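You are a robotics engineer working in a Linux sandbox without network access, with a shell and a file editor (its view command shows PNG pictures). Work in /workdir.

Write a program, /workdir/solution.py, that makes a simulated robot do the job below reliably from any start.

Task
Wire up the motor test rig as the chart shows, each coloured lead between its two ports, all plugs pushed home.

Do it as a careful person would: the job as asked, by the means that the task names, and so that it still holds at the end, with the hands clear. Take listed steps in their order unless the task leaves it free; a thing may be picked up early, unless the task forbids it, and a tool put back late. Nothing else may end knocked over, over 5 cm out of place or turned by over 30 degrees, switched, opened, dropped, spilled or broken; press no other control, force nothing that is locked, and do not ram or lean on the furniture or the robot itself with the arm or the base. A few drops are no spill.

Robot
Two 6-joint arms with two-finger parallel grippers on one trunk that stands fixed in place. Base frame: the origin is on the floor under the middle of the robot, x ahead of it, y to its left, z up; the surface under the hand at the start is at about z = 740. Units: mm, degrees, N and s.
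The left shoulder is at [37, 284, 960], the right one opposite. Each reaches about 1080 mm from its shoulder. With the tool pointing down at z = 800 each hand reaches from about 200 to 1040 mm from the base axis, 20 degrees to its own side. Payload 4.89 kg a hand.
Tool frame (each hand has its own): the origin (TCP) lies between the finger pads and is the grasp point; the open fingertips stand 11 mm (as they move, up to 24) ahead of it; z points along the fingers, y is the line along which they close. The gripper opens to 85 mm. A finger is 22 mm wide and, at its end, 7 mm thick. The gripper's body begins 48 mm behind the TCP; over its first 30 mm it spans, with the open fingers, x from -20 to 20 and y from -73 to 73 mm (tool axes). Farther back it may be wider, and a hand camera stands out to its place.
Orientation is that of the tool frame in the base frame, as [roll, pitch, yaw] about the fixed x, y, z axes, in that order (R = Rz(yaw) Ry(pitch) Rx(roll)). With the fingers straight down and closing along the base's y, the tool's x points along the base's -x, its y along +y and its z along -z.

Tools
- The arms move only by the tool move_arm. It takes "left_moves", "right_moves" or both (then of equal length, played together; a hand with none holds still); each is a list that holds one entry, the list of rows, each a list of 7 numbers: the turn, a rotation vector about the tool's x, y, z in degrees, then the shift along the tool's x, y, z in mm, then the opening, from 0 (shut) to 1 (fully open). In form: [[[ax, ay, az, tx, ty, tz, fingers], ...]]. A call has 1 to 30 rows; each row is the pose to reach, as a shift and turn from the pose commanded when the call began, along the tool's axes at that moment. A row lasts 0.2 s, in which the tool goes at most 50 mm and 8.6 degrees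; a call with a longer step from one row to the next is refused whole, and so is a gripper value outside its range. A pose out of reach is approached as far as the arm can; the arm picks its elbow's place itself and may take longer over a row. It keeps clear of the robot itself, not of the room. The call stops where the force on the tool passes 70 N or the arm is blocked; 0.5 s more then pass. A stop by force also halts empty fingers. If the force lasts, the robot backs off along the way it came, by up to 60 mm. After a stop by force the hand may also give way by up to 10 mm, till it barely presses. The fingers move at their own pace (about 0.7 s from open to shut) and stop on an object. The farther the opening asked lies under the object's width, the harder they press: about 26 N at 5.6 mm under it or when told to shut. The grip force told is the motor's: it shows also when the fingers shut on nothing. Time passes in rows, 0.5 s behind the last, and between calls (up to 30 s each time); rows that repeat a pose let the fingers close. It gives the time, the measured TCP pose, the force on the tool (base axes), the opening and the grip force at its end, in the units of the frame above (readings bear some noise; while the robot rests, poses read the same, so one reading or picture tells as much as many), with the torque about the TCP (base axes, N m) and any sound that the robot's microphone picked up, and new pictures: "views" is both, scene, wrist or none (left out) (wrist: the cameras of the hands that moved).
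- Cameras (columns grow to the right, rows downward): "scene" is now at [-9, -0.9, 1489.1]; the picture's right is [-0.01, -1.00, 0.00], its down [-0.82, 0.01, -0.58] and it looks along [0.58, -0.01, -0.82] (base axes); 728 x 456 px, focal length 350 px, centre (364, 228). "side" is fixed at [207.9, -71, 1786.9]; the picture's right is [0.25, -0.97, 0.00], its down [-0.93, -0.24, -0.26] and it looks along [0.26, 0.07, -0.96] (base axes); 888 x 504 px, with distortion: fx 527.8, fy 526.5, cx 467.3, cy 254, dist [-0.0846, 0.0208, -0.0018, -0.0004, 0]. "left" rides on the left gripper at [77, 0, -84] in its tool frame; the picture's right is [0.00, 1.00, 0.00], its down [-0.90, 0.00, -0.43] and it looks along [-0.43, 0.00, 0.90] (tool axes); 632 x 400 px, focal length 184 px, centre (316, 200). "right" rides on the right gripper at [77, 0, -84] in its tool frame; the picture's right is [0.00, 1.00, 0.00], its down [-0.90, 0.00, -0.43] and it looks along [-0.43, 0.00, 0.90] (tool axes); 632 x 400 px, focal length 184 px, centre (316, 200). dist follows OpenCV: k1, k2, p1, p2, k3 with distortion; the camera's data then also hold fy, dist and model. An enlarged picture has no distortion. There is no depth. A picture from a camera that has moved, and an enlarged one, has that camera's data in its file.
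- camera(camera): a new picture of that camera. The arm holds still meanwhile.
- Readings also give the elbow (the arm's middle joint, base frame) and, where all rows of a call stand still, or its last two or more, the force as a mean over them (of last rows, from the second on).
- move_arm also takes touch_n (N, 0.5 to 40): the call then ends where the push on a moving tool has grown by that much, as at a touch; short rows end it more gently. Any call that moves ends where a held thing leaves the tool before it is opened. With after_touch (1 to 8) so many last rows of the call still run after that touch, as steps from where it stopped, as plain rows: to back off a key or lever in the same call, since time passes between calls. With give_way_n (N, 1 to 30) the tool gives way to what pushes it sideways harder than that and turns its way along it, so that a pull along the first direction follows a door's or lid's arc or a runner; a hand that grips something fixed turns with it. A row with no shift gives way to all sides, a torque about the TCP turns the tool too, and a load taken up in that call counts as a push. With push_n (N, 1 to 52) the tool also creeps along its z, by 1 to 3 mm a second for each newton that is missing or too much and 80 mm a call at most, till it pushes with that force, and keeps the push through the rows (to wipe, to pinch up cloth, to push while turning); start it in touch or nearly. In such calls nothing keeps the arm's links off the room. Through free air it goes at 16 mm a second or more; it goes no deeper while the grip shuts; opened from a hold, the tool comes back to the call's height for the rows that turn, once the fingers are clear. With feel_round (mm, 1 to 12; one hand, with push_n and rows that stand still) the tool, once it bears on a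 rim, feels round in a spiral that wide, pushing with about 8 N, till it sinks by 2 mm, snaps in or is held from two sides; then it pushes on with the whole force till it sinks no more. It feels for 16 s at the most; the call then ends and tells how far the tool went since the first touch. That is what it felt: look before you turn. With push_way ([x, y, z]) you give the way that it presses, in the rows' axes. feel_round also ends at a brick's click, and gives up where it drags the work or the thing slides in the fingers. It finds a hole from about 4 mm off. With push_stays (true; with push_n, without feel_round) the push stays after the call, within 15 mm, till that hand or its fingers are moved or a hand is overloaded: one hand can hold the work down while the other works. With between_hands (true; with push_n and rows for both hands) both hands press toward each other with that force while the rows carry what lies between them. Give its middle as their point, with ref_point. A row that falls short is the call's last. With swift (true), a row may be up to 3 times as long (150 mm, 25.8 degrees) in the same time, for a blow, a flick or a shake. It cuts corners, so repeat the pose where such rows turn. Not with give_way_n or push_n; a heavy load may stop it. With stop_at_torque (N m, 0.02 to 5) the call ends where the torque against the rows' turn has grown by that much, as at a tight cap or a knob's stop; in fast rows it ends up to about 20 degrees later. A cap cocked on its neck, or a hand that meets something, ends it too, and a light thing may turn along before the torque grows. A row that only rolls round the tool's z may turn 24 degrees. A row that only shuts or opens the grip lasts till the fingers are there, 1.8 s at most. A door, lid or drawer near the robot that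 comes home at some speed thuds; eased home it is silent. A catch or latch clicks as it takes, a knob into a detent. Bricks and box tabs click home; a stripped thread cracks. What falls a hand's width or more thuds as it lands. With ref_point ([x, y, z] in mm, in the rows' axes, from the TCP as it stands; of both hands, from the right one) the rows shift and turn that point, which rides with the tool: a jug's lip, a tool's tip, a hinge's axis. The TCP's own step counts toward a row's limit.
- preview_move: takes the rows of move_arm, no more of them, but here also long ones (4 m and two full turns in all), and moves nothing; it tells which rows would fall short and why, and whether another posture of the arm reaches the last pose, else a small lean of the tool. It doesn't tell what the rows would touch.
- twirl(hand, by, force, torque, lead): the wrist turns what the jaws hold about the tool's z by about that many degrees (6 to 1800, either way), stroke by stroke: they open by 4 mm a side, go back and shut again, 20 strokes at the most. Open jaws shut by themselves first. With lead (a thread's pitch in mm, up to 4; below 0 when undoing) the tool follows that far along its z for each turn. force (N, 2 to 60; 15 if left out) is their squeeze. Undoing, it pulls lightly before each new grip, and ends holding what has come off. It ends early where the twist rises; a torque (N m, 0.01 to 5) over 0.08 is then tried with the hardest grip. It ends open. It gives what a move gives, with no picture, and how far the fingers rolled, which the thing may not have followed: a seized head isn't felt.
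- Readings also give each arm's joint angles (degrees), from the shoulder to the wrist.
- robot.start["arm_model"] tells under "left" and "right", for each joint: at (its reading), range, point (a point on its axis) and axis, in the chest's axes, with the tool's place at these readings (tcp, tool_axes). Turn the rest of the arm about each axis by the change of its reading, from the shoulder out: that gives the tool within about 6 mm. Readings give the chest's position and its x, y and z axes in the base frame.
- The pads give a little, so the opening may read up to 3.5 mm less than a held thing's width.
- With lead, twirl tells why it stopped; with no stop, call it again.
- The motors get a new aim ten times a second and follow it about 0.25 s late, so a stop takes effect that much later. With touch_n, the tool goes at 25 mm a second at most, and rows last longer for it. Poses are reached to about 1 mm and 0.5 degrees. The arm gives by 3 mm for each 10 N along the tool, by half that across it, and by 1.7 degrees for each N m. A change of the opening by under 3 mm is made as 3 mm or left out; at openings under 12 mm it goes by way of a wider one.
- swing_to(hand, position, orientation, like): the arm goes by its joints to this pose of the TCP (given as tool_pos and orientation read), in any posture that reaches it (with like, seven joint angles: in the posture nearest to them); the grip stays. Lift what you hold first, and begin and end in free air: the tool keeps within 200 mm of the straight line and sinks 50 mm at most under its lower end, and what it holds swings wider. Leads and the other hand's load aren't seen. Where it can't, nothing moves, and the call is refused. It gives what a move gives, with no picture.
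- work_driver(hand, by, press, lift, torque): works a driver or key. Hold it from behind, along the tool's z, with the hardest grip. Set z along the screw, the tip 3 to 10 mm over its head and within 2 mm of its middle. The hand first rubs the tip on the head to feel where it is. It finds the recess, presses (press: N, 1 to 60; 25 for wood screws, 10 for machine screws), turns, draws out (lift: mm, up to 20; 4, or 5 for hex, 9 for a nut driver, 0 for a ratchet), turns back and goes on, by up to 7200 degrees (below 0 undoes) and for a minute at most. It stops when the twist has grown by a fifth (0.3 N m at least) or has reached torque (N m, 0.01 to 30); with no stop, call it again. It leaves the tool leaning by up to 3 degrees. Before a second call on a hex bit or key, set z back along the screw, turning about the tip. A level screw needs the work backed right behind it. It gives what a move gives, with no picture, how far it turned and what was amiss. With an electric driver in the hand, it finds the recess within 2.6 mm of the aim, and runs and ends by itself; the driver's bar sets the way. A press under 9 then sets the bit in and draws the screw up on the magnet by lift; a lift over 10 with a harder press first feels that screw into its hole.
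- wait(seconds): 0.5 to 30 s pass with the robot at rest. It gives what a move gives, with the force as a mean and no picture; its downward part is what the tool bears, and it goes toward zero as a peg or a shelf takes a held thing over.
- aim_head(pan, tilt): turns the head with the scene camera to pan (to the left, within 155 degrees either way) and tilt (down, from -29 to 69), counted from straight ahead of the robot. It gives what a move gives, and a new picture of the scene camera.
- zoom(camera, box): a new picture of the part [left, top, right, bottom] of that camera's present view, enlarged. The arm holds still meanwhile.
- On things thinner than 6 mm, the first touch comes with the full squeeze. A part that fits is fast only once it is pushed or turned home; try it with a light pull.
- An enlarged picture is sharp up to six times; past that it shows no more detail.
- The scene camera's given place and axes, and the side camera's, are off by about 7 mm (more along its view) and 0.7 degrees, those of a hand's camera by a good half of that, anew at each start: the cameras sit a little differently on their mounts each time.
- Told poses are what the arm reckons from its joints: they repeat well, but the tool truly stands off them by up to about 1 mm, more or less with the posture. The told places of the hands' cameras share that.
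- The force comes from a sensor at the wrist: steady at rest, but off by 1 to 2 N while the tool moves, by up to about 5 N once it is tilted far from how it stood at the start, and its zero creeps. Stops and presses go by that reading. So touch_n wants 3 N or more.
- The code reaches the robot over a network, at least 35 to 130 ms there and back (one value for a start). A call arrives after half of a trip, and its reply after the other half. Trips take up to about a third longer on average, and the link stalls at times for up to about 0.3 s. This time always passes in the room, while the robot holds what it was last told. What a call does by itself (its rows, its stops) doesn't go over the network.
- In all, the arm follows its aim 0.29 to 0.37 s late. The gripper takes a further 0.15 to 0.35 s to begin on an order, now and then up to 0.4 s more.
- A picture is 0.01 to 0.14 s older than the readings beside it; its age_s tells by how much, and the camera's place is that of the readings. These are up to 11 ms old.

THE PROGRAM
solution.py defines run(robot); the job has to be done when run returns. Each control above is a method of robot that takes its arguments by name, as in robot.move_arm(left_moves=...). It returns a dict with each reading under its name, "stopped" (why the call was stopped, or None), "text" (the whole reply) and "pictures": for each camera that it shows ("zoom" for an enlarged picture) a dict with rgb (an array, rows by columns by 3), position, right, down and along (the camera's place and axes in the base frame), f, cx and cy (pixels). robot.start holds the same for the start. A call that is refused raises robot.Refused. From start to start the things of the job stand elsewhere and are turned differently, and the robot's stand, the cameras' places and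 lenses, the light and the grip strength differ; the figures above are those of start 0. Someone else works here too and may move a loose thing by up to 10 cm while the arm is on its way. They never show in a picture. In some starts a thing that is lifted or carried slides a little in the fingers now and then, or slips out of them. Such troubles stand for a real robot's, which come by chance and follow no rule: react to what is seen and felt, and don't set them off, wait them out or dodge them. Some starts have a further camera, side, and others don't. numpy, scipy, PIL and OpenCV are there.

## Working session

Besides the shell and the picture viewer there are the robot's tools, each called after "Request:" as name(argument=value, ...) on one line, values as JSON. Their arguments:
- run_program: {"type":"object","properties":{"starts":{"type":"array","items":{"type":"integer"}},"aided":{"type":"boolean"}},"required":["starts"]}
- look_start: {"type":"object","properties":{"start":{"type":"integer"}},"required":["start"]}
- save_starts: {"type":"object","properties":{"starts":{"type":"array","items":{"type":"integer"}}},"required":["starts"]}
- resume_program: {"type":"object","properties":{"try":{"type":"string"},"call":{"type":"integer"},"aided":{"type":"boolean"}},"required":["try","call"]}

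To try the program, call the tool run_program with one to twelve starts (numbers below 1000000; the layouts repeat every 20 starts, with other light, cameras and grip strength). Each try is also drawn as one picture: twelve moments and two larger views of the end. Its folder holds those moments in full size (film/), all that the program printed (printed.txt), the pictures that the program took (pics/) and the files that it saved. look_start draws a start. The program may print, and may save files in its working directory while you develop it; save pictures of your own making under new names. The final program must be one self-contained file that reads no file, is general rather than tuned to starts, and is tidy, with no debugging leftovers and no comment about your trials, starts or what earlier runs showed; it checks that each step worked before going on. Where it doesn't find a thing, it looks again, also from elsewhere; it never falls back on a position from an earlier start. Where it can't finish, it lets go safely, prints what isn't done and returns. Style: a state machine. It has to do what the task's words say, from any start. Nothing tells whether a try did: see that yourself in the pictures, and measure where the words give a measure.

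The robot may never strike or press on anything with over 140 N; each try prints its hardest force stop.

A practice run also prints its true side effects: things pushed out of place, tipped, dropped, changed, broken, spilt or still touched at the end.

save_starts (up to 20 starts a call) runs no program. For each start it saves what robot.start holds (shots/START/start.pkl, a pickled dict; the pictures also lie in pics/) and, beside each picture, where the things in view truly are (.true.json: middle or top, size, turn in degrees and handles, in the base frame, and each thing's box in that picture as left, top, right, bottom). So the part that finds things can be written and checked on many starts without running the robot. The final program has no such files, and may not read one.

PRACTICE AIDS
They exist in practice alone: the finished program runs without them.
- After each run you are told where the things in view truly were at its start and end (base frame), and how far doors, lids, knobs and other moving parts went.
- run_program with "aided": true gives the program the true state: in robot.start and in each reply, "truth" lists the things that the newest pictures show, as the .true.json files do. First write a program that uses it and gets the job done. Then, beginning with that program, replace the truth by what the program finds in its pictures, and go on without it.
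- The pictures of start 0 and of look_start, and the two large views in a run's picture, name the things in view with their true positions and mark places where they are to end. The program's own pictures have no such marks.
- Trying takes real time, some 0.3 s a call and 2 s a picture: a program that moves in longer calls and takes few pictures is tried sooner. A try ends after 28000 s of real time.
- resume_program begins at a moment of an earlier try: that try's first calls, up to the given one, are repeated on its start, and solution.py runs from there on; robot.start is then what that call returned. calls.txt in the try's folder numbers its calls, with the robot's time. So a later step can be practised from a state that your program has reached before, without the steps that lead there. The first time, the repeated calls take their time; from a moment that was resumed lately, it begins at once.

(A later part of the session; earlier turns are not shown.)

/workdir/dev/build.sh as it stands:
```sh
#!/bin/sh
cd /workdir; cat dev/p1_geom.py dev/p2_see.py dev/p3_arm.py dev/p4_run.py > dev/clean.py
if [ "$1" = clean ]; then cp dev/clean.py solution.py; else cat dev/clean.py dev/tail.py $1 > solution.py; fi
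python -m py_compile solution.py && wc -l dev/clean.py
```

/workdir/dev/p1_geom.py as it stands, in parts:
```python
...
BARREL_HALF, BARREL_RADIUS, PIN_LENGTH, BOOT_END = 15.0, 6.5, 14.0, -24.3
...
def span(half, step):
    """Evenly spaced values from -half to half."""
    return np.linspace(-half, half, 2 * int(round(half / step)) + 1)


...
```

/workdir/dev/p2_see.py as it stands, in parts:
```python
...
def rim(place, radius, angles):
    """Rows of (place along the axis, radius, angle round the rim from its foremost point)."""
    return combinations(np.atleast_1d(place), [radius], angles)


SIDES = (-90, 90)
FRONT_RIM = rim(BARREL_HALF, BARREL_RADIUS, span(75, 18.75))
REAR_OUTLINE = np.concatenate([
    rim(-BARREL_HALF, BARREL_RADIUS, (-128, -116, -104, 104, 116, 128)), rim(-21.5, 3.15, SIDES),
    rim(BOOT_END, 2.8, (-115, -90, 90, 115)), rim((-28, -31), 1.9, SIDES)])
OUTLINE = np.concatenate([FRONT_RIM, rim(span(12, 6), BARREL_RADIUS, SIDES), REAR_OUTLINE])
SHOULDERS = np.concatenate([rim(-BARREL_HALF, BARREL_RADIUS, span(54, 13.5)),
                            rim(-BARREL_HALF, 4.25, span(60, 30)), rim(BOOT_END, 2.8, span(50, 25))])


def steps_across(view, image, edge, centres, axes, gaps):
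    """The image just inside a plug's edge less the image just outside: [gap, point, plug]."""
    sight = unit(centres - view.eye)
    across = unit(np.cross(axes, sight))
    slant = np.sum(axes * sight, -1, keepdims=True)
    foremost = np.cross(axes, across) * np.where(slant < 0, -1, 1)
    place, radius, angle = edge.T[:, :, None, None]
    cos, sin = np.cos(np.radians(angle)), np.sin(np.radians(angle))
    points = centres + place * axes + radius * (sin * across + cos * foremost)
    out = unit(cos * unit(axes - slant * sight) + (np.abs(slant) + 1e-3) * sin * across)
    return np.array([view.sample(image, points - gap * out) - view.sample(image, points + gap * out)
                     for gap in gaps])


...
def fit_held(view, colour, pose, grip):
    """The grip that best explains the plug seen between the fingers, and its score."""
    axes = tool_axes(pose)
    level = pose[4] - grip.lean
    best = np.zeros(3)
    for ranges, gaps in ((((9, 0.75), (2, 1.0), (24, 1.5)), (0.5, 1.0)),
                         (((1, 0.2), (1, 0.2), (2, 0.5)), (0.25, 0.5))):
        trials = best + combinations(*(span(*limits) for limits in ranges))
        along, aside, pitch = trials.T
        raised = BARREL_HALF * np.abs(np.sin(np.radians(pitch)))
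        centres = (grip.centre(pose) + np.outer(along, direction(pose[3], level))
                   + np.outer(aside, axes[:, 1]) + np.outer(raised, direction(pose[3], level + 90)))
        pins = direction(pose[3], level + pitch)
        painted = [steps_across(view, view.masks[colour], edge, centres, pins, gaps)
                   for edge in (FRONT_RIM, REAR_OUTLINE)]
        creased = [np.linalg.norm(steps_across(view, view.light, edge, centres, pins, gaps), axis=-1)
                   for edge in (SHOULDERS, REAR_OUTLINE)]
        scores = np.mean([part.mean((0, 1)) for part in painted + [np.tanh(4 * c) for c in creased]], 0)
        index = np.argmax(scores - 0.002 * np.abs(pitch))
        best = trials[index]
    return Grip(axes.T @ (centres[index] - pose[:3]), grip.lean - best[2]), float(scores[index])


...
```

```bash
cd /workdir && cat dev/p4_run.py; cat dev/tail.py
```

```text
# ---------------------------------------------------------------- the job

class State(Enum):
    SURVEY = auto()
    CALIBRATE = auto()
    LOOK = auto()
    CHECK = auto()
    PLAN = auto()
    SEARCH = auto()
    GRASP = auto()
    UNPLUG = auto()
    CARRY = auto()
    ALIGN = auto()
    INSERT = auto()
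    PRESS = auto()
    LAY = auto()
    RECOVER = auto()
    DONE = auto()


@dataclass
class Job:
    """Take a plug to a port or, with no port, lay it on the table at `spot` (s, d)."""
    colour: str
    plug: Plug = None
    port: int = None
    spot: tuple = None
    fly: bool = False
    run_in: float = 90.0
    turn: float = 0.0


class Wiring:
    """The state machine.  Each state is the method of its name and returns the next state."""

    def __init__(self, robot):
        self.robot = robot
        self.arms = [Arm(robot, "left"), Arm(robot, "right")]
        self.lenses = {camera: np.zeros(6) for camera in ("scene", "left", "right")}
        self.head = self.rig = self.chart = self.band = self.table = None
        self.job = self.grip = self.hole = None
        self.loose = {}         # colour: the plugs that lie on the table
        self.seated = {}        # port: how far its plug stands out
        self.home = set()       # the ports whose plugs were felt or heard to go home
        self.failed = []        # where grasps have failed
        self.tries = Counter()

    def run(self):
        state = State.SURVEY
        while state is not State.DONE:
            try:
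                state = getattr(self, state.name.lower())()
            except (Setback, self.robot.Refused) as trouble:
                print(f"{state.name}: {trouble}")
                state = State.RECOVER if self.may_try("setback", MAX_SETBACKS) else State.DONE
        self.finish()

    def may_try(self, what, limit):
        self.tries[what] += 1
        return self.tries[what] <= limit

    # ------------------------------------------------------------ pictures

    def zoom(self, camera, box):
        picture = self.robot.zoom(camera=camera, box=list(box))["pictures"]["zoom"]
        return View(picture, self.lenses[camera])

    def head_view(self, points):
        return self.zoom("scene", self.head.frame(points))

    def table_view(self):
        return self.head_view(self.rig.box((-390, 550), (-60, 250), [TABLE_Z]))

    def hand_view(self, arm, eye, heading, lean, box):
        """Put the arm's camera at `eye` and take a picture."""
        pose = pose_at(eye, heading, lean)
        pose = moved(pose, -tool_axes(pose) @ HAND_CAMERA)
        if np.linalg.norm(pose[:3] - arm.pose[:3]) > 250:
            arm.travel(pose)
        else:
            arm.move(pose)
        return self.zoom(arm.side, box)

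    def further_views(self):
        """Closer views of the table, first from the head and then from the hands."""
        for s in (0, 400, -300):
            yield self.head_view(self.rig.box((s - 230, s + 230), (-40, 300), [TABLE_Z]))
        for s in (0, 330, -280):
            eye = self.rig.point(s, 300, TABLE_Z + 330)
            yield self.hand_view(self.take_arm(eye), eye, self.rig.heading, 0, (136, 60, 496, 288))

    def sighting(self, camera, view, rig, reach):
        """The ports that the view shows, in the form that `adjust` takes."""
        spots = spot_ports(view, rig, range(len(PORT_S)), reach)
        if len(spots) < 3:
            raise Setback(f"the {camera} camera does not see the ports")
        return camera, view.picture, list(spots), view.pixel(np.array(list(spots.values())))

    # ------------------------------------------------------------ choices

    def open_ports(self, colour):
        """The lead's ports that have no plug yet, the right one first."""
        return [port for port in self.chart[colour][::-1] if port not in self.seated]

    def waiting(self):
        """The leads still to be wired, from the right."""
        order = sorted(COLOURS, key=lambda colour: -self.chart[colour][1])
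        return [colour for colour in order if self.open_ports(colour) and self.tries[colour] <= MAX_JOBS_A_LEAD]

    def colour_for(self, port):
        return next(colour for colour in COLOURS if port in self.chart[colour])

    def loop_span(self, colour):
        """The stretch of the panel in front of which the wired lead will hang."""
        left, right = PORT_S[list(self.chart[colour])]
        return right - 8, left + 25

    def in_loop(self, plug, colour):
        s, d, _ = self.rig.local(plug.centre)
        low, high = self.loop_span(colour)
        return low < s < high and d < 185

    def best_grasp(self, colour):
        """The easiest grasp of the lead's loose plugs, of the right-hand one for choice."""
        grasps = [plan_grasp(self.table, self.rig, self.seated, plug, self.failed) for plug in self.loose[colour]]
        return min(filter(None, grasps), default=None,
                   key=lambda grasp: grasp.cost + 0.004 * self.rig.local(grasp.plug.centre)[0])

    def port_job(self, plug):
        """Wire the plug, flying the lead unless it can be dragged in from the left."""
        ports = self.open_ports(plug.colour)
        s = min(self.rig.local(other.centre)[0] for other in self.loose[plug.colour])
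        fly = len(ports) == 2 and s < max(PORT_S[[ports[0], *self.seated]]) + 70
        return Job(plug.colour, plug, port=ports[0], fly=fly)

    def aside_job(self, plug, wanted_s):
        """Lay the plug on open table, where the leads that are wired earlier will not cover it."""
        colour, ports = plug.colour, self.open_ports(plug.colour)
        if len(ports) == 1:
            return Job(colour, plug, spot=(PORT_S[ports[0]] + 45, 140))
        earlier = itertools.takewhile(lambda other: other != colour, self.waiting())
        s, d = free_spot(self.table, self.rig, colour, [self.loop_span(other) for other in earlier], (wanted_s, 110))
        mate = sum((other.centre - plug.centre) @ direction(plug.heading + 90) for other in self.loose[colour])
        side = 1.0 if mate >= 0 else -1.0
        return Job(colour, plug, spot=(s - 60 * side, d), fly=True, run_in=50 * side)

    def take_arm(self, *points):
        """Choose the arm that is handier for the points, and park the other."""
        self.arm, other = sorted(self.arms, key=lambda arm: max(map(arm.stretch, points)))
        other.park()
        return self.arm

    # ------------------------------------------------------------ handling

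    def park(self):
        for arm in self.arms:
            arm.park()

    def holding(self, s, d, z):
        """The pose that holds the plug level at this place."""
        return self.grip.pose(self.rig.point(s, d, z), self.rig.heading + self.job.turn)

    def bear(self, *poses, **options):
        """Move with the plug, and make sure that it is still held."""
        self.arm.move(*poses, **options)
        if not self.arm.holds_something:
            raise Setback(f"the {self.job.colour} plug slipped out of the fingers")

    def pin_depth(self):
        """How far the pin's tip is past the panel, by the arm's own reading."""
        return (self.grip.centre(self.arm.measured) - self.hole) @ self.rig.inward + PIN_TIP

    def push(self, depth, force):
        """Push on toward that depth of the pin, or until the force is met; True at a snap."""
        shift = (depth - self.pin_depth()) * self.rig.inward
        self.arm.attempt(moved(self.arm.pose, shift), speed=10, touch_n=force)
        return self.arm.heard_snap

    def let_go(self, retreat=0.0):
        arm = self.arm
        arm.ease()
        arm.fingers(max(arm.opening, 22))
        self.grip = None
        arm.move(moved(arm.pose, 25 * UP - retreat * self.rig.inward),
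                 moved(arm.pose, HOVER * UP - 2 * retreat * self.rig.inward), speed=80)

    def take_seated(self, port):
        """Grip the barrel of the plug that is in the port."""
        self.hole = self.rig.port(port)
        arm = self.take_arm(self.hole)
        sine, cosine = np.sin(np.radians(LEAN)), np.cos(np.radians(LEAN))
        self.grip = Grip(np.array([-GRIP_BACK * cosine, 0, 19 + GRIP_BACK * sine]), LEAN)
        pose = self.grip.pose(self.hole - (BARREL_HALF + self.seated[port]) * self.rig.inward, self.rig.heading)
        arm.opening = 23
        arm.travel(moved(pose, HOVER * UP - 10 * self.rig.inward))
        arm.move(moved(pose, 20 * UP), speed=80)
        arm.move(pose, speed=20, touch_n=8)
        arm.fingers(0)
        if not arm.holds_barrel:
            raise Setback(f"the fingers missed the plug in port {port + 1}")

    # ------------------------------------------------------------ states

    def survey(self):
        """Find the rig and read the chart, from another angle at each try."""
        if not self.may_try("survey", MAX_SURVEYS):
            return State.DONE
        self.park()
        pan, tilt = HEAD_ANGLES[(self.tries["survey"] - 1) % len(HEAD_ANGLES)]
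        self.head = View(self.robot.aim_head(pan=pan, tilt=tilt)["pictures"]["scene"], np.zeros(6))
        ahead = Rig(650, 12 * pan, 0)
        view = self.head_view(ahead.box((-480, 480), (-200, 250), [TABLE_Z]))
        self.rig = find_port_row(view, ahead, (250, 250), 30)
        if self.rig is None:
            raise Setback("the rig is not in sight")
        view = self.head_view(self.rig.box((-380, 380), (-130, -330), (TABLE_Z + 90, TABLE_Z + 300)))
        self.chart = read_chart(view, self.rig)
        if self.chart is None:
            raise Setback("the chart could not be read")
        return State.CALIBRATE

    def calibrate(self):
        """Measure the rig's place and the cameras' mounting errors on the row of ports."""
        sightings = []
        for arm in self.arms:
            for turn, lean, height, back in ((35, 30, 150, 180), (-35, 30, 150, 180), (0, 12, 205, 150)):
                heading = self.rig.heading + turn
                eye = self.rig.point(60 * arm.sign, 0, PORT_Z + height) - back * direction(heading)
                view = self.hand_view(arm, eye, heading, lean, (126, 20, 506, 260))
                rough = find_port_row(view, self.rig, (35, 45), 3) if turn > 0 else None
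                sightings.append(self.sighting(arm.side, view, rough or self.rig, 10))
                self.lenses, self.rig, misfit = adjust(sightings, self.lenses, self.rig, (4, 0.5))
                if misfit > 1.0:
                    raise Setback("the pictures disagree about the ports")
            arm.park()
        view = self.table_view()
        sighting = self.sighting("scene", view, find_port_row(view, self.rig, (40, 50), 3) or self.rig, 8)
        self.lenses, _, _ = adjust([sighting], self.lenses, self.rig, (8, 0.8), move_rig=False)
        self.band = lettering(View(view.picture, self.lenses["scene"]), self.rig)
        return State.LOOK

    def look(self):
        """See where the rig stands and where the loose plugs lie."""
        self.park()
        self.table = self.table_view()
        self.rig = follow_rig(self.table, self.rig, self.band) or self.rig
        self.loose = {colour: find_plugs(self.table, self.rig, colour)[:2] for colour in COLOURS}
        return State.CHECK

    def check(self):
        """See which plugs are in their ports, and whether one of them needs another push."""
        view = self.head_view(self.rig.box((-RIG_HALF, RIG_HALF), (0, 70), [PORT_Z]))
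        ports = range(len(PORT_S))
        empty = spot_ports(view, self.rig, ports, 3)
        for port in ports:
            gap, score = fit_seated(view, self.rig, port, self.colour_for(port))
            if score > 0.6:
                self.seated[port] = max(gap, 0.0)
            elif port in empty:
                self.seated.pop(port, None)
            if self.seated.get(port, np.inf) > HOME_GAP:
                self.home.discard(port)
        for port in self.seated:
            if port not in self.home and self.may_try(("press", port), MAX_PRESSES):
                self.job = Job(self.colour_for(port), port=port)
                return State.PRESS
        return State.PLAN

    def plan(self):
        """Choose the next plug to move, and where to."""
        waiting = self.waiting()
        if not waiting:
            return State.DONE
        colour = waiting[0]
        self.tries[colour] += 1
        for other in waiting[1:] if len(self.open_ports(colour)) == 2 else ():
            if any(self.in_loop(plug, colour) for plug in self.loose[other]):
                grasp = self.best_grasp(other)
                if grasp and self.may_try(("aside", other), 4):
                    self.job = self.aside_job(grasp.plug, PORT_S[self.chart[other][1]] + 260)
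                    return State.GRASP
        grasp = self.best_grasp(colour)
        if grasp is None or grasp.cost > MAX_COST:
            self.job = Job(colour)
            return State.SEARCH
        self.job = self.port_job(grasp.plug)
        return State.GRASP

    def search(self):
        """Look closer for a plug that can be taken; failing that, free the lead by its other plug."""
        colour = self.job.colour
        plugged = [port for port in self.chart[colour] if port in self.seated]
        for view in self.further_views():
            self.table = view
            self.loose[colour] = find_plugs(view, self.rig, colour)[:2]
            grasp = self.best_grasp(colour)
            if grasp and (grasp.cost <= MAX_COST or not plugged):
                self.job = self.port_job(grasp.plug)
                return State.GRASP
        self.tries[colour] += 3
        if not plugged:
            raise Setback(f"no {colour} plug can be taken")
        self.job = Job(colour, port=plugged[0])
        return State.UNPLUG

    def grasp(self):
        """Look at the plug from just over it, then go down and take it."""
        job, plug = self.job, self.job.plug
        goal = self.rig.point(*job.spot, LYING_Z) if job.port is None else self.rig.port(job.port)
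        arm = self.take_arm(plug.centre, goal)
        grasp = plan_grasp(self.table, self.rig, self.seated, plug, self.failed)
        arm.opening = grasp.opening
        arm.travel(moved(grasp.pose, HOVER * UP))
        for _ in range(4):
            view = self.zoom(arm.side, (166, 70, 466, 260))
            seen = find_plugs(view, self.rig, job.colour, near=plug.centre)
            plug = min(seen, key=lambda other: np.linalg.norm(other.centre - plug.centre), default=None)
            refined = plug and plan_grasp(view, self.rig, self.seated, plug, self.failed)
            if not refined or np.linalg.norm(plug.centre - job.plug.centre) > 25:
                self.failed.append(grasp.pose[:3])
                raise Setback(f"the {job.colour} plug does not lie as it was seen")
            grasp, hover = refined, moved(refined.pose, HOVER * UP)
            settled = np.abs(hover - arm.pose).max() < 8
            arm.opening = grasp.opening
            arm.move(hover, speed=80)
            if settled:
                break
        self.failed.append(grasp.pose[:3])
        arm.move(moved(grasp.pose, 22 * UP), speed=80)
        arm.attempt(grasp.pose, speed=20, touch_n=6)
        if arm.measured[2] > grasp.pose[2] + 3:
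            raise Setback("the fingers came down on something")
        arm.fingers(0)
        if not (arm.holds_something if grasp.rough else arm.holds_barrel):
            raise Setback(f"the fingers shut to {arm.width} mm, not on the plug")
        self.failed.pop()
        offset = tool_axes(arm.measured).T @ (plug.centre - arm.measured[:3])
        self.grip = Grip(offset * [1, 0, 1], grasp.pose[4])
        if grasp.rough:
            self.job = self.aside_job(plug, self.rig.local(plug.centre)[0])
            if abs(wrap(plug.heading - grasp.pose[3])) > 90:
                self.job.turn = -100 * np.sign(wrap(plug.heading - self.rig.heading))
        return State.CARRY

    def unplug(self):
        """Pull the lead's seated plug, to fly the lead clear and wire it anew."""
        job = self.job
        self.take_seated(job.port)
        self.home.discard(job.port)
        self.bear(moved(self.arm.pose, -30 * self.rig.inward), speed=15)
        del self.seated[job.port]
        self.job = Job(job.colour, port=self.chart[job.colour][1], fly=True)
        return State.CARRY

    def carry(self):
        """Lift the plug and bring it near its goal, dragging the lead or flying it over the others."""
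        arm, job = self.arm, self.job
        s, d, _ = self.rig.local(self.grip.centre(arm.pose))
        goal_s, goal_d = job.spot if job.port is None else (PORT_S[job.port] + 50, 110)
        clear = moved(arm.pose, 15 * UP)
        if job.fly:
            self.bear(clear, moved(clear, 130 * UP - 15 * self.rig.inward), self.holding(s, 105, FLYING_Z), speed=130)
            self.bear(self.holding(goal_s + job.run_in, goal_d, FLYING_Z), speed=100, rest=4)
        else:
            self.bear(clear, self.holding(s, max(d, 75), LYING_Z + 90), speed=110)
        self.bear(self.holding(goal_s, goal_d, LYING_Z + 90), speed=100)
        return State.LAY if job.port is None else State.ALIGN

    def align(self):
        """See how the plug lies in the fingers and where its port is."""
        arm, job = self.arm, self.job
        self.bear(self.holding(PORT_S[job.port] + 50, 125, LYING_Z + 45), speed=100)
        grip, score = fit_held(self.zoom(arm.side, (246, 180, 386, 270)), job.colour, arm.measured, self.grip)
        if score > 0.45:
            self.grip = grip
        if not 6 < self.grip.lean < 36:
            raise Setback(f"the {job.colour} plug sits askew in the fingers")
        for aside in (30, -30):
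            self.bear(self.holding(PORT_S[job.port] + aside, 47, PORT_Z + 80), speed=100)
            view = self.zoom(arm.side, (216, 150, 416, 276))
            for spot in spot_ports(view, self.rig, [job.port], 6).values():
                self.hole = view.eye + (spot - view.eye) * (PORT_Z - view.eye[2]) / (spot[2] - view.eye[2])
                return State.INSERT
        raise Setback(f"port {job.port + 1} is not where it was")

    def insert(self):
        """Set the pin in the port, feeling for the hole if need be, and push the plug home."""
        arm, job = self.arm, self.job
        ready = self.grip.pose(self.hole - (PIN_TIP + 7) * self.rig.inward, self.rig.heading)
        self.bear(moved(ready, 30 * UP - 5 * self.rig.inward), ready, speed=60)
        self.bear(ready)
        snapped = self.push(9, 10)
        if not snapped and self.pin_depth() < 4:
            touched = self.pin_depth()
            arm.feel(self.rig.inward, 6)
            snapped = arm.heard_snap
            if not snapped and self.pin_depth() < touched + 3:
                raise Setback(f"the {job.colour} plug did not find its port")
        if snapped or self.push(PIN_LENGTH + 6, 24):
            self.home.add(job.port)
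        self.seated[job.port] = 0.0
        self.let_go(retreat=5)
        return State.LOOK

    def press(self):
        """Take a plug in its port anew and push it home."""
        port = self.job.port
        self.take_seated(port)
        if self.push(PIN_LENGTH + 8, 27) or self.seated[port] <= HOME_GAP:
            self.home.add(port)
        self.let_go(retreat=5)
        return State.LOOK

    def lay(self):
        """Put the plug down on the table and let go."""
        arm = self.arm
        height = self.grip.centre(arm.pose)[2] - LYING_Z
        arm.attempt(moved(arm.pose, (18 - height) * UP), speed=80)
        arm.attempt(moved(arm.pose, -17 * UP), speed=20, touch_n=5)
        self.let_go()
        return State.LOOK

    def recover(self):
        """Put down what the hand carries, get clear, and look anew."""
        if self.band is None:
            return State.SURVEY
        arm = self.arm
        if self.grip and arm.holds_something and self.job.port not in self.seated:
            s, d, z = self.rig.local(self.grip.centre(arm.measured))
            arm.attempt(moved(arm.measured, min(d - 65, 0) * self.rig.inward), speed=30)
            if self.job.port is not None:
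                arm.attempt(self.holding(s + 30, 130, max(z, PORT_Z + 20)), speed=80)
            return State.LAY
        if arm.pose[2] < SAFE_Z or arm.opening == 0:
            self.let_go()
        return State.LOOK

    def finish(self):
        """Leave the hands empty and clear, and tell what is not done."""
        try:
            if self.recover() is State.LAY:
                self.lay()
            self.park()
        except (Setback, self.robot.Refused) as trouble:
            print(f"The hands could not be parked: {trouble}")
        undone = [colour for colour in COLOURS if not (self.chart and self.home >= set(self.chart[colour]))]
        print(f"Not done: the {', '.join(undone)} lead." if undone else "All five leads are wired and pushed home.")


def run(robot):
    Wiring(robot).run()


# ================================================================ development only
import pickle, traceback
from PIL import Image
np.set_printoptions(precision=1, suppress=True, linewidth=200)
_log = open("log.txt", "w"); _pics = []
def log(*a): print(*a, file=_log, flush=True)
class _Spy:
    def __init__(s, robot): s.r = robot; s.start = robot.start; s.Refused = robot.Refused; s.n = 0; s.w = None; s.truth = None
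    def __getattr__(s, name):
        def call(**kw):
            r = getattr(s.r, name)(**kw); s.n += 1
            if name == "move_arm":
                h = "left" if "left_moves" in kw else "right"; arm = s.w.arms[h == "right"]
                p = np.array(r[h + "_tool_pos"]); loc = np.array(s.w.rig.local(p)) if s.w.rig else p
                extra = [l[:150] for l in r["text"].split("\n") if not l.startswith(("left", "right", "time", "chest", "head", "truth"))]
                log(f"  #{s.n} t={r['time']} {h[0]} n={len(kw[h+'_moves'][0])}", {k: v for k, v in kw.items() if k in ("touch_n", "push_n", "feel_round")} or "", loc,
                    "F", r[h + "_contact_force"], "w", r[h + "_gripper_width"], r[h + "_grasp_force"], r["stopped"] or "", extra or "")
            if name == "zoom":
                w = s.w; pic = dict(r["pictures"]["zoom"]); s.truth = r.get("truth")
                arm = None if kw["camera"] == "scene" else w.arms[kw["camera"] == "right"]
                ok, jpg = cv2.imencode(".png", pic["rgb"]); pic["rgb"] = jpg
                _pics.append(dict(n=s.n, state=w._state, camera=kw["camera"], pic=pic, truth=s.truth, lenses=dict(w.lenses), rig=w.rig and (w.rig.x, w.rig.y, w.rig.heading),
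                                  pose=arm and arm.measured, seated=dict(w.seated), colour=w.job and w.job.colour, port=w.job and w.job.port, grip=w.grip and (w.grip.offset, w.grip.lean)))
                log(f"  #{s.n} zoom {kw['camera']}")
            return r
        return call
def _wrap(name):
    f = getattr(Wiring, name)
    def g(self):
        self._state = name; log(name.upper())
        try: r = f(self)
        except Setback as e:
            log("SETBACK", e); raise
        if name == "look":
            log("   rig", np.array([self.rig.x, self.rig.y, self.rig.heading]), *[f"{c[0]}({self.rig.local(p.centre)[0]:.0f},{self.rig.local(p.centre)[1]:.0f},{p.heading-self.rig.heading:.0f}|{p.score:.2f})" for c in COLOURS for p in self.loose.get(c, [])])
        if name == "plan" and self.job: log("   job", self.job.colour, self.job.port, self.job.spot, "fly" * bool(self.job.fly), self.job.plug and np.array(self.rig.local(self.job.plug.centre)))
        if name in ("grasp", "align") and self.grip: log("   grip", self.grip.offset, round(self.grip.lean, 1))
        if name == "align": log("   hole off", np.array(self.rig.local(self.hole)) - [PORT_S[self.job.port], 0, PORT_Z])
        return r
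    setattr(Wiring, name, g)
for _s in State:
    if hasattr(Wiring, _s.name.lower()): _wrap(_s.name.lower())
_push = Wiring.push
def _p(self, *a):
    r = _push(self, *a); log("   push", a, "depth %.1f" % self.pin_depth(), "snap" * bool(r)); return r
Wiring.push = _p
_fit_held = fit_held
def fit_held(*a):
    r = _fit_held(*a); log("   held", r[0].offset, "%.1f score %.2f" % (r[0].lean, r[1])); return r
_plan_grasp = plan_grasp
def plan_grasp(*a):
    r = _plan_grasp(*a); log("   grasp?", r and (r.opening, r.pose[3:5] - [r.plug.heading, 0], 'rough'*r.rough, round(float(r.cost), 2), round(r.plug.score, 2))); return r
_fit_seated = fit_seated; _seats = []
def fit_seated(*a):
    r = _fit_seated(*a); _seats.append("%.1f|%.2f" % r)
    if len(_seats) == 10: log("   seats", *_seats); _seats.clear()
    return r
def run(robot):
    spy = _Spy(robot); w = spy.w = Wiring(spy); w._state = None
    try: w.run()
    except Exception: traceback.print_exc(file=_log); traceback.print_exc()
    pickle.dump(_pics, open("pics.pkl", "wb"))
```

```bash
cd /workdir && cat dev/t6.py; cat dev/lib.py; cat dev/show.py; ls runs
```

```text
exec(open('/workdir/dev/lib.py').read())
def circ(c,a,x,r):
    u=unit(np.cross(a,UP)); w=np.cross(u,a); t=np.radians(np.arange(0,360,15))[:,None]
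    return c+x*a+r*(np.cos(t)*u+np.sin(t)*w)
def draw(v,c,a):
    im=np.clip(255*(v.rgb/255.)**0.7,0,255).astype(np.uint8)
    for x,r in ((15,6.5),(-15,6.5),(-25,3),(29,2)):
        for q in v.pixel(circ(c,a,x,r)): cv2.circle(im,(int(q[0]),int(q[1])),1,(255,0,255),-1)
    return im[60:360,236:396]
ims=[]
for d in sys.argv[1:]:
  for p in load(d):
    if p['state']=='align' and p['pic']['f']>700:
        t=time.time(); g,sc=fit_held(p['view'],p['colour'],p['pose'],p['grip']); print(d,p['n'],p['colour'],g.offset-p['grip'].offset,round(g.lean,1),round(sc,2),round(time.time()-t,2))
        im=draw(p['view'],g.centre(p['pose']),direction(p['pose'][3],p['pose'][4]-g.lean)).copy(); cv2.putText(im,f"{p['n']} {g.lean:.0f} {sc:.2f}",(2,12),0,0.45,(0,255,255),1); ims.append(im)
while len(ims)%10: ims.append(ims[0]*0)
Image.fromarray(np.vstack([np.hstack(ims[i:i+10]) for i in range(0,len(ims),10)])).save('out/m.png')
import sys,glob,pickle,time,os
exec(open('/workdir/dev/clean.py').read())
from PIL import Image
np.set_printoptions(precision=2,suppress=True,linewidth=200)
def load(d):
    P=pickle.load(open(f'/workdir/runs/{d}/pics.pkl','rb'))
    for p in P:
        p['pic']['rgb']=cv2.imdecode(p['pic']['rgb'],1); p['view']=View(p['pic'],p['lenses'][p['camera']]); p['rig']=p['rig'] and Rig(*p['rig']); p['dir']=d
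        if p['grip']: p['grip']=Grip(*p['grip'])
    return P
def mont(ims,cols,w=None,labels=None):
    w=w or 1600//cols; h=int(w*400/632); out=[]
    for i,im in enumerate(ims):
        if im.ndim==2: im=np.dstack([np.clip(im*255,0,255).astype(np.uint8)]*3)
        sc=min(w/im.shape[1],h/im.shape[0]); im=cv2.resize(im,None,fx=sc,fy=sc,interpolation=cv2.INTER_AREA)
        c=np.zeros((h,w,3),np.uint8); c[:im.shape[0],:im.shape[1]]=im[:h,:w]
        if labels: cv2.putText(c,str(labels[i]),(3,13),0,0.45,(0,255,255),1)
        out.append(c)
    while len(out)%cols: out.append(np.zeros_like(out[0]))
    Image.fromarray(np.vstack([np.hstack(out[i:i+cols]) for i in range(0,len(out),cols)])).save('/workdir/out/m.png')
# show.py COLS dir:n,n,n dir:state ...
exec(open('/workdir/dev/lib.py').read())
ims=[];lab=[]
for a in sys.argv[2:]:
    d,sel=a.split(':'); sel=sel.split(',')
    for p in load(d):
        if str(p['n']) in sel or p['state'] in sel: ims.append(p['pic']['rgb']); lab.append(f"{d} #{p['n']} {p['state']}")
mont(ims,int(sys.argv[1]),labels=lab)
002_start0
003_start0
004_start0
005_start0
006_start0
007_start0
008_start7
009_start0
009_start1
009_start12
009_start13
009_start14
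009_start15
009_start2
009_start3
009_start5
009_start6
009_start7
009_start9
010_start0
010_start3
010_start7
011_start0
011_start3
011_start7
```

```bash
cd /workdir && python - <<'EOF'
import re
p='dev/p2_see.py'; s=open(p).read()
old=s[s.index("SIDES = (-90, 90)"):s.index("def steps_across")]
new='''SIDES = (-90, 90)
FRONT_RIM = rim(BARREL_HALF, BARREL_RADIUS, span(75, 18.75))
BOOT = np.concatenate([rim(-21.5, 3.15, SIDES), rim(BOOT_END, 2.8, (-115, -90, 90, 115)),
                       rim((-28, -31), 1.9, SIDES)])
OUTLINE = np.concatenate([FRONT_RIM, rim(span(12, 6), BARREL_RADIUS, SIDES), BOOT,
                          rim(-BARREL_HALF, BARREL_RADIUS, (-128, -116, -104, 104, 116, 128))])
CREASES = (rim(-BARREL_HALF, BARREL_RADIUS, span(54, 13.5)), rim(BOOT_END, 2.8, span(125, 25)))


'''
s=s.replace(old,new)
s=s.replace("for edge in (FRONT_RIM, REAR_OUTLINE)]","for edge in (FRONT_RIM, BOOT)]").replace("for edge in (SHOULDERS, REAR_OUTLINE)]","for edge in CREASES]")
open(p,'w').write(s)
EOF
dev/build.sh; python dev/t6.py 010_start0 010_start3 010_start7 011_start0 011_start3 011_start7 | awk '{print $1,$2,$3,$(NF-2),$(NF-1)}' | column -c 200
```

```text
1150 dev/clean.pybash: column: command not found
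```

View /workdir/out/m.png

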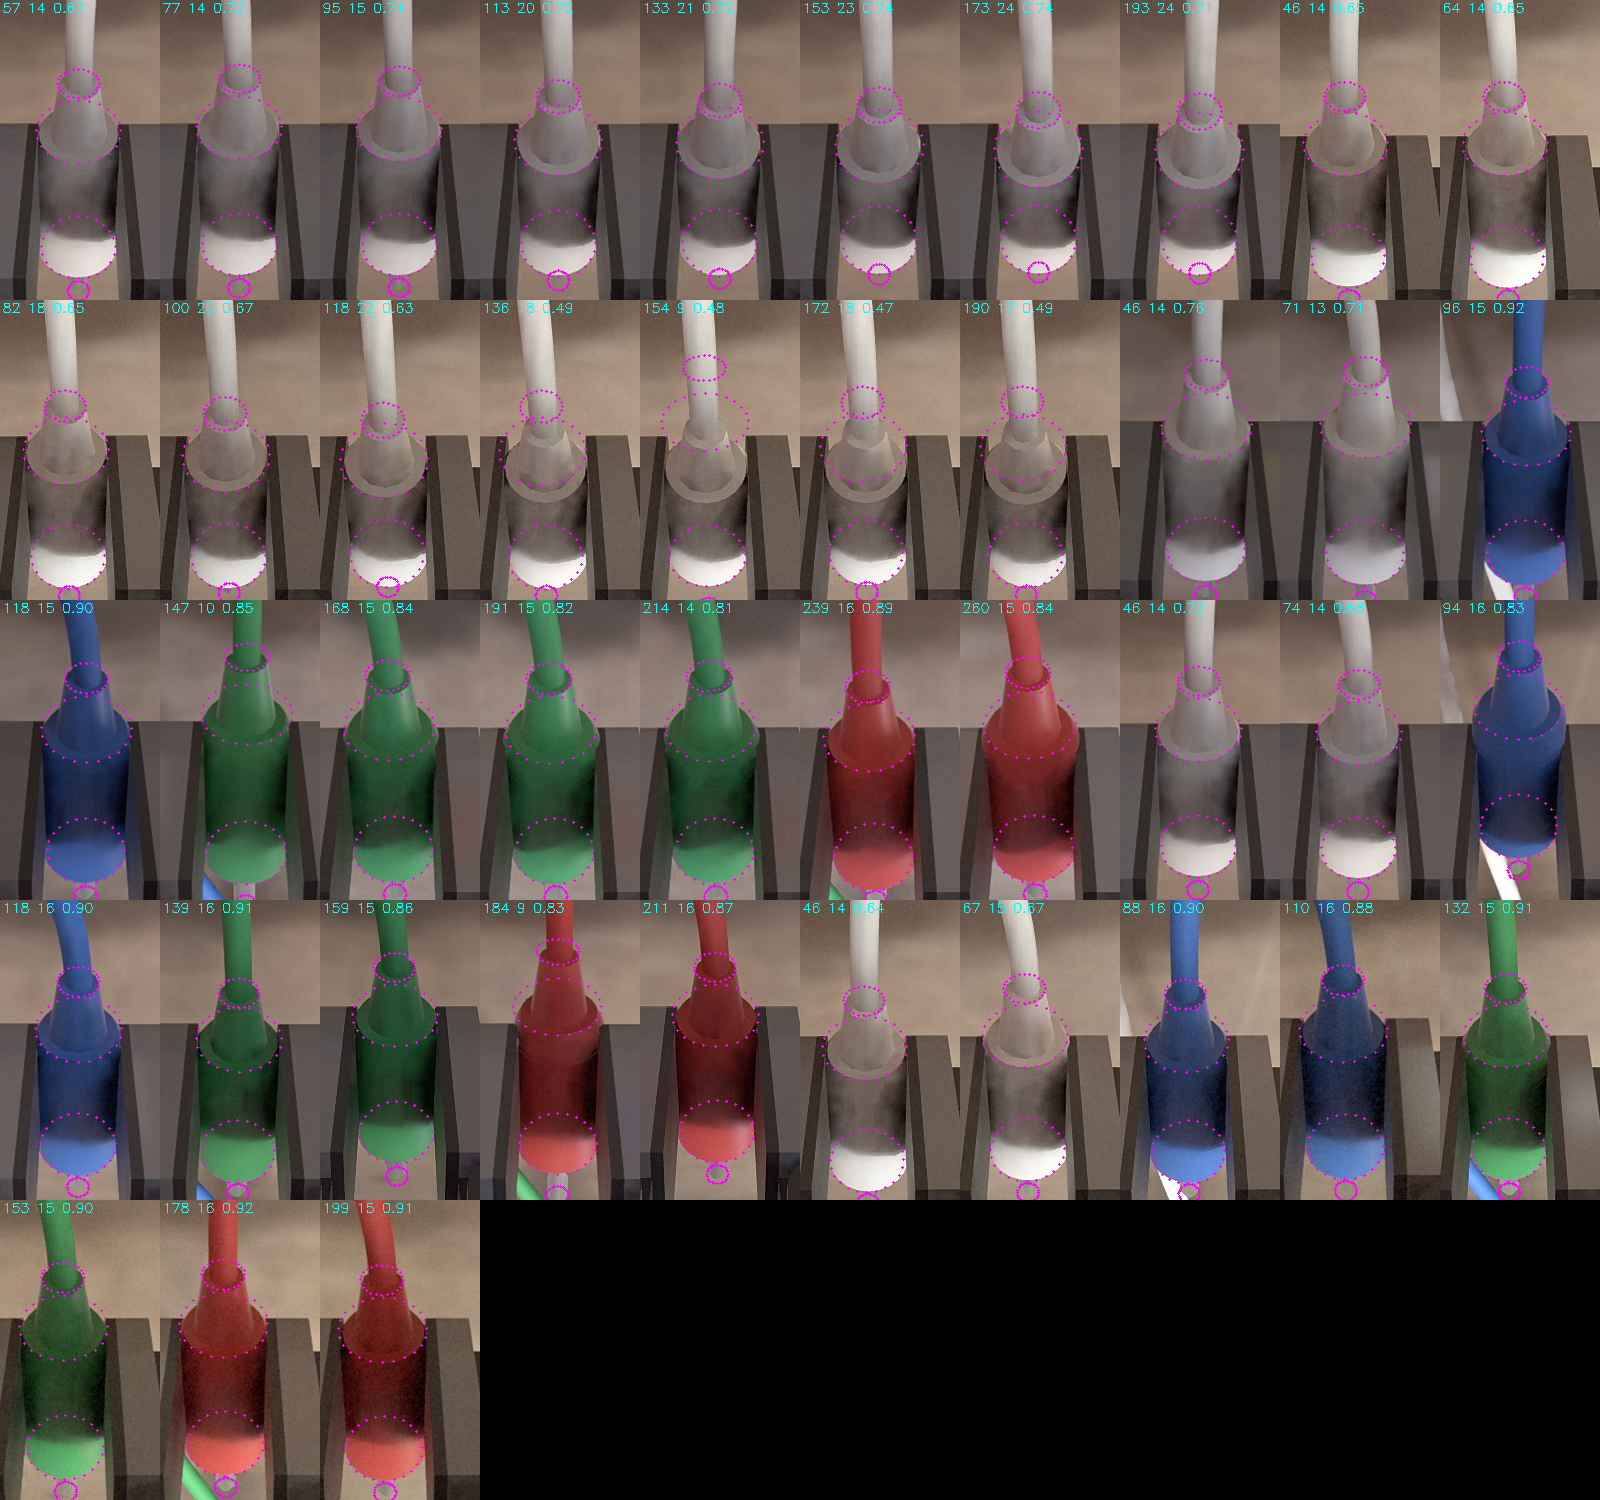

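```bash
cd /workdir && sed -i 's/if score > 0.45:/if score > 0.56:/' dev/p4_run.py && dev/build.sh
```

```text
1150 dev/clean.py
```

Request:
run_program(starts=[0,3,7,1], aided=true)

```text
start 0: the program ran to its end; ended at 886 s after 544 calls; force stops 0; side effects: none; picture: runs/012_start0/film.png
truly, at the start (base frame, mm): yellow test lead middle [358.0, -163.0, 743.0]; yellow plug middle [447.0, -112.0, 747.0], turned -74.0 degrees; yellow plug middle [461.0, -160.0, 747.0], turned -74.0 degrees; red test lead middle [338.0, 154.0, 743.0]; red plug middle [425.0, 207.0, 747.0], turned -73.0 degrees; red plug middle [440.0, 159.0, 747.0], turned -73.0 degrees; green test lead middle [504.0, -318.0, 743.0]; green plug middle [593.0, -267.0, 747.0], turned -74.0 degrees; green plug middle [606.0, -315.0, 747.0], turned -74.0 degrees; blue test lead middle [409.0, 90.0, 743.0]; blue plug middle [507.0, 119.0, 747.0], turned -88.0 degrees; blue plug middle [509.0, 69.0, 747.0], turned -88.0 degrees; white test lead middle [378.0, -66.0, 743.0]; white plug middle [468.0, -19.0, 747.0], turned -77.0 degrees; white plug middle [480.0, -67.0, 747.0], turned -77.0 degrees; motor test rig middle [619.0, 2.0, 830.0], turned -92.0 degrees
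truly, at the end (base frame, mm): yellow test lead middle [463.0, 157.0, 761.0]; yellow plug middle [559.0, 204.0, 782.0], turned -92.0 degrees; yellow plug middle [556.0, 114.0, 782.0], turned -92.0 degrees; red test lead middle [464.0, 95.0, 762.0]; red plug middle [558.0, 164.0, 782.0], turned -92.0 degrees; red plug middle [553.0, 24.0, 782.0], turned -92.0 degrees; green test lead middle [462.0, 2.0, 762.0]; green plug middle [555.0, 74.0, 782.0], turned -92.0 degrees; green plug middle [550.0, -66.0, 782.0], turned -92.0 degrees; blue test lead middle [458.0, -86.0, 764.0]; blue plug middle [552.0, -16.0, 782.0], turned -92.0 degrees; blue plug middle [547.0, -156.0, 782.0], turned -92.0 degrees; white test lead middle [422.0, -149.0, 753.0]; white plug middle [444.0, -22.0, 751.0], turned -44.0 degrees; white plug middle [545.0, -196.0, 782.0], turned -92.0 degrees
INSERT: the white plug did not find its port
ALIGN: the white plug sits askew in the fingers
ALIGN: the white plug sits askew in the fingers
ALIGN: the white plug sits askew in the fingers
ALIGN: the white plug sits askew in the fingers
ALIGN: the white plug sits askew in the fingers
ALIGN: the white plug sits askew in the fingers
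ALIGN: the white plug sits askew in the fingers
ALIGN: the white plug sits askew in the fingers
ALIGN: the white plug sits askew in the fingers
ALIGN: the white plug sits askew in the fingers
ALIGN: the white plug sits askew in the fingers
ALIGN: the white plug sits askew in the fingers
Not done: the white lead.

start 3: the program ran to its end; ended at 464 s after 271 calls; force stops 0; side effects: none; picture: runs/012_start3/film.png
truly, at the start (base frame, mm): yellow test lead middle [501.0, -223.0, 743.0]; yellow plug middle [583.0, -163.0, 747.0], turned -68.0 degrees; yellow plug middle [602.0, -209.0, 747.0], turned -68.0 degrees; red test lead middle [369.0, 107.0, 742.0]; red plug middle [472.0, 109.0, 747.0], turned -103.0 degrees; red plug middle [460.0, 60.0, 747.0], turned -103.0 degrees; green test lead middle [532.0, -317.0, 743.0]; green plug middle [633.0, -303.0, 747.0], turned -96.0 degrees; green plug middle [627.0, -353.0, 747.0], turned -96.0 degrees; blue test lead middle [494.0, 30.0, 743.0]; blue plug middle [586.0, 78.0, 747.0], turned -83.0 degrees; blue plug middle [593.0, 29.0, 747.0], turned -83.0 degrees; white test lead middle [478.0, -85.0, 743.0]; white plug middle [574.0, -48.0, 747.0], turned -83.0 degrees; white plug middle [580.0, -98.0, 747.0], turned -83.0 degrees; motor test rig middle [731.0, -56.0, 830.0], turned -81.0 degrees
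truly, at the end (base frame, mm): yellow test lead middle [547.0, 67.0, 761.0]; yellow plug middle [634.0, 131.0, 782.0], turned -82.0 degrees; yellow plug middle [647.0, 42.0, 782.0], turned -81.0 degrees; red test lead middle [561.0, 5.0, 762.0]; red plug middle [640.0, 91.0, 782.0], turned -81.0 degrees; red plug middle [662.0, -47.0, 782.0], turned -81.0 degrees; green test lead middle [577.0, -86.0, 761.0]; green plug middle [654.0, 3.0, 782.0], turned -81.0 degrees; green plug middle [676.0, -136.0, 782.0], turned -81.0 degrees; blue test lead middle [591.0, -177.0, 762.0]; blue plug middle [668.0, -86.0, 782.0], turned -81.0 degrees; blue plug middle [690.0, -224.0, 782.0], turned -81.0 degrees; white test lead middle [596.0, -238.0, 762.0]; white plug middle [682.0, -175.0, 782.0], turned -81.0 degrees; white plug middle [696.0, -264.0, 782.0], turned -81.0 degrees
CARRY: the right arm stopped short (stopped in row 5 (right hand): the held thing left the tool; the commanded pose is now the measured one)
All five leads are wired and pushed home.

start 7: the program ran to its end; ended at 463 s after 260 calls; force stops 0; side effects: none; picture: runs/012_start7/film.png
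truly, at the start (base frame, mm): yellow test lead middle [520.0, -80.0, 743.0]; yellow plug middle [614.0, -40.0, 747.0], turned -81.0 degrees; yellow plug middle [622.0, -89.0, 747.0], turned -81.0 degrees; red test lead middle [546.0, 338.0, 743.0]; red plug middle [649.0, 332.0, 747.0], turned -107.0 degrees; red plug middle [634.0, 284.0, 747.0], turned -107.0 degrees; green test lead middle [571.0, -192.0, 743.0]; green plug middle [673.0, -188.0, 747.0], turned -102.0 degrees; green plug middle [663.0, -237.0, 747.0], turned -102.0 degrees; blue test lead middle [544.0, 189.0, 743.0]; blue plug middle [646.0, 199.0, 747.0], turned -99.0 degrees; blue plug middle [638.0, 150.0, 747.0], turned -99.0 degrees; white test lead middle [544.0, 29.0, 743.0]; white plug middle [637.0, 71.0, 747.0], turned -80.0 degrees; white plug middle [646.0, 22.0, 747.0], turned -80.0 degrees; motor test rig middle [781.0, 44.0, 830.0], turned -81.0 degrees
truly, at the end (base frame, mm): yellow test lead middle [598.0, 165.0, 761.0]; yellow plug middle [684.0, 231.0, 782.0], turned -81.0 degrees; yellow plug middle [698.0, 142.0, 782.0], turned -81.0 degrees; red test lead middle [611.0, 106.0, 762.0]; red plug middle [690.0, 191.0, 782.0], turned -81.0 degrees; red plug middle [712.0, 53.0, 782.0], turned -81.0 degrees; green test lead middle [627.0, 14.0, 761.0]; green plug middle [704.0, 103.0, 782.0], turned -81.0 degrees; green plug middle [726.0, -36.0, 782.0], turned -81.0 degrees; blue test lead middle [640.0, -72.0, 762.0]; blue plug middle [718.0, 14.0, 782.0], turned -81.0 degrees; blue plug middle [740.0, -124.0, 782.0], turned -81.0 degrees; white test lead middle [646.0, -138.0, 762.0]; white plug middle [732.0, -75.0, 782.0], turned -81.0 degrees; white plug middle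 [746.0, -164.0, 782.0], turned -81.0 degrees
All five leads are wired and pushed home.

start 1: the program ran to its end; ended at 520 s after 313 calls; force stops 0; side effects: none; picture: runs/012_start1/film.png
truly, at the start (base frame, mm): yellow test lead middle [445.0, -106.0, 743.0]; yellow plug middle [540.0, -69.0, 747.0], turned -82.0 degrees; yellow plug middle [547.0, -118.0, 747.0], turned -83.0 degrees; red test lead middle [469.0, 298.0, 743.0]; red plug middle [569.0, 320.0, 747.0], turned -92.0 degrees; red plug middle [567.0, 270.0, 747.0], turned -92.0 degrees; green test lead middle [429.0, -232.0, 743.0]; green plug middle [507.0, -165.0, 747.0], turned -64.0 degrees; green plug middle [529.0, -210.0, 747.0], turned -64.0 degrees; blue test lead middle [470.0, 168.0, 743.0]; blue plug middle [569.0, 190.0, 747.0], turned -92.0 degrees; blue plug middle [568.0, 140.0, 747.0], turned -92.0 degrees; white test lead middle [449.0, 52.0, 743.0]; white plug middle [550.0, 66.0, 747.0], turned -97.0 degrees; white plug middle [544.0, 16.0, 747.0], turned -97.0 degrees; wiring chart middle [877.0, 166.0, 890.0], turned -79.0 degrees
truly, at the end (base frame, mm): yellow test lead middle [532.0, 152.0, 761.0]; yellow plug middle [627.0, 203.0, 782.0], turned -90.0 degrees; yellow plug middle [627.0, 114.0, 782.0], turned -90.0 degrees; red test lead middle [536.0, 91.0, 761.0]; red plug middle [627.0, 163.0, 782.0], turned -90.0 degrees; red plug middle [627.0, 23.0, 782.0], turned -90.0 degrees; green test lead middle [538.0, -5.0, 760.0]; green plug middle [627.0, 74.0, 782.0], turned -90.0 degrees; green plug middle [627.0, -67.0, 782.0], turned -90.0 degrees; blue test lead middle [536.0, -90.0, 762.0]; blue plug middle [627.0, -17.0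, 782.0], turned -90.0 degrees; blue plug middle [628.0, -157.0, 782.0], turned -90.0 degrees; white test lead middle [532.0, -155.0, 761.0]; white plug middle [627.0, -107.0, 782.0], turned -90.0 degrees; white plug middle [628.0, -197.0, 782.0], turned -90.0 degrees
GRASP: the fingers came down on something
All five leads are wired and pushed home.
```

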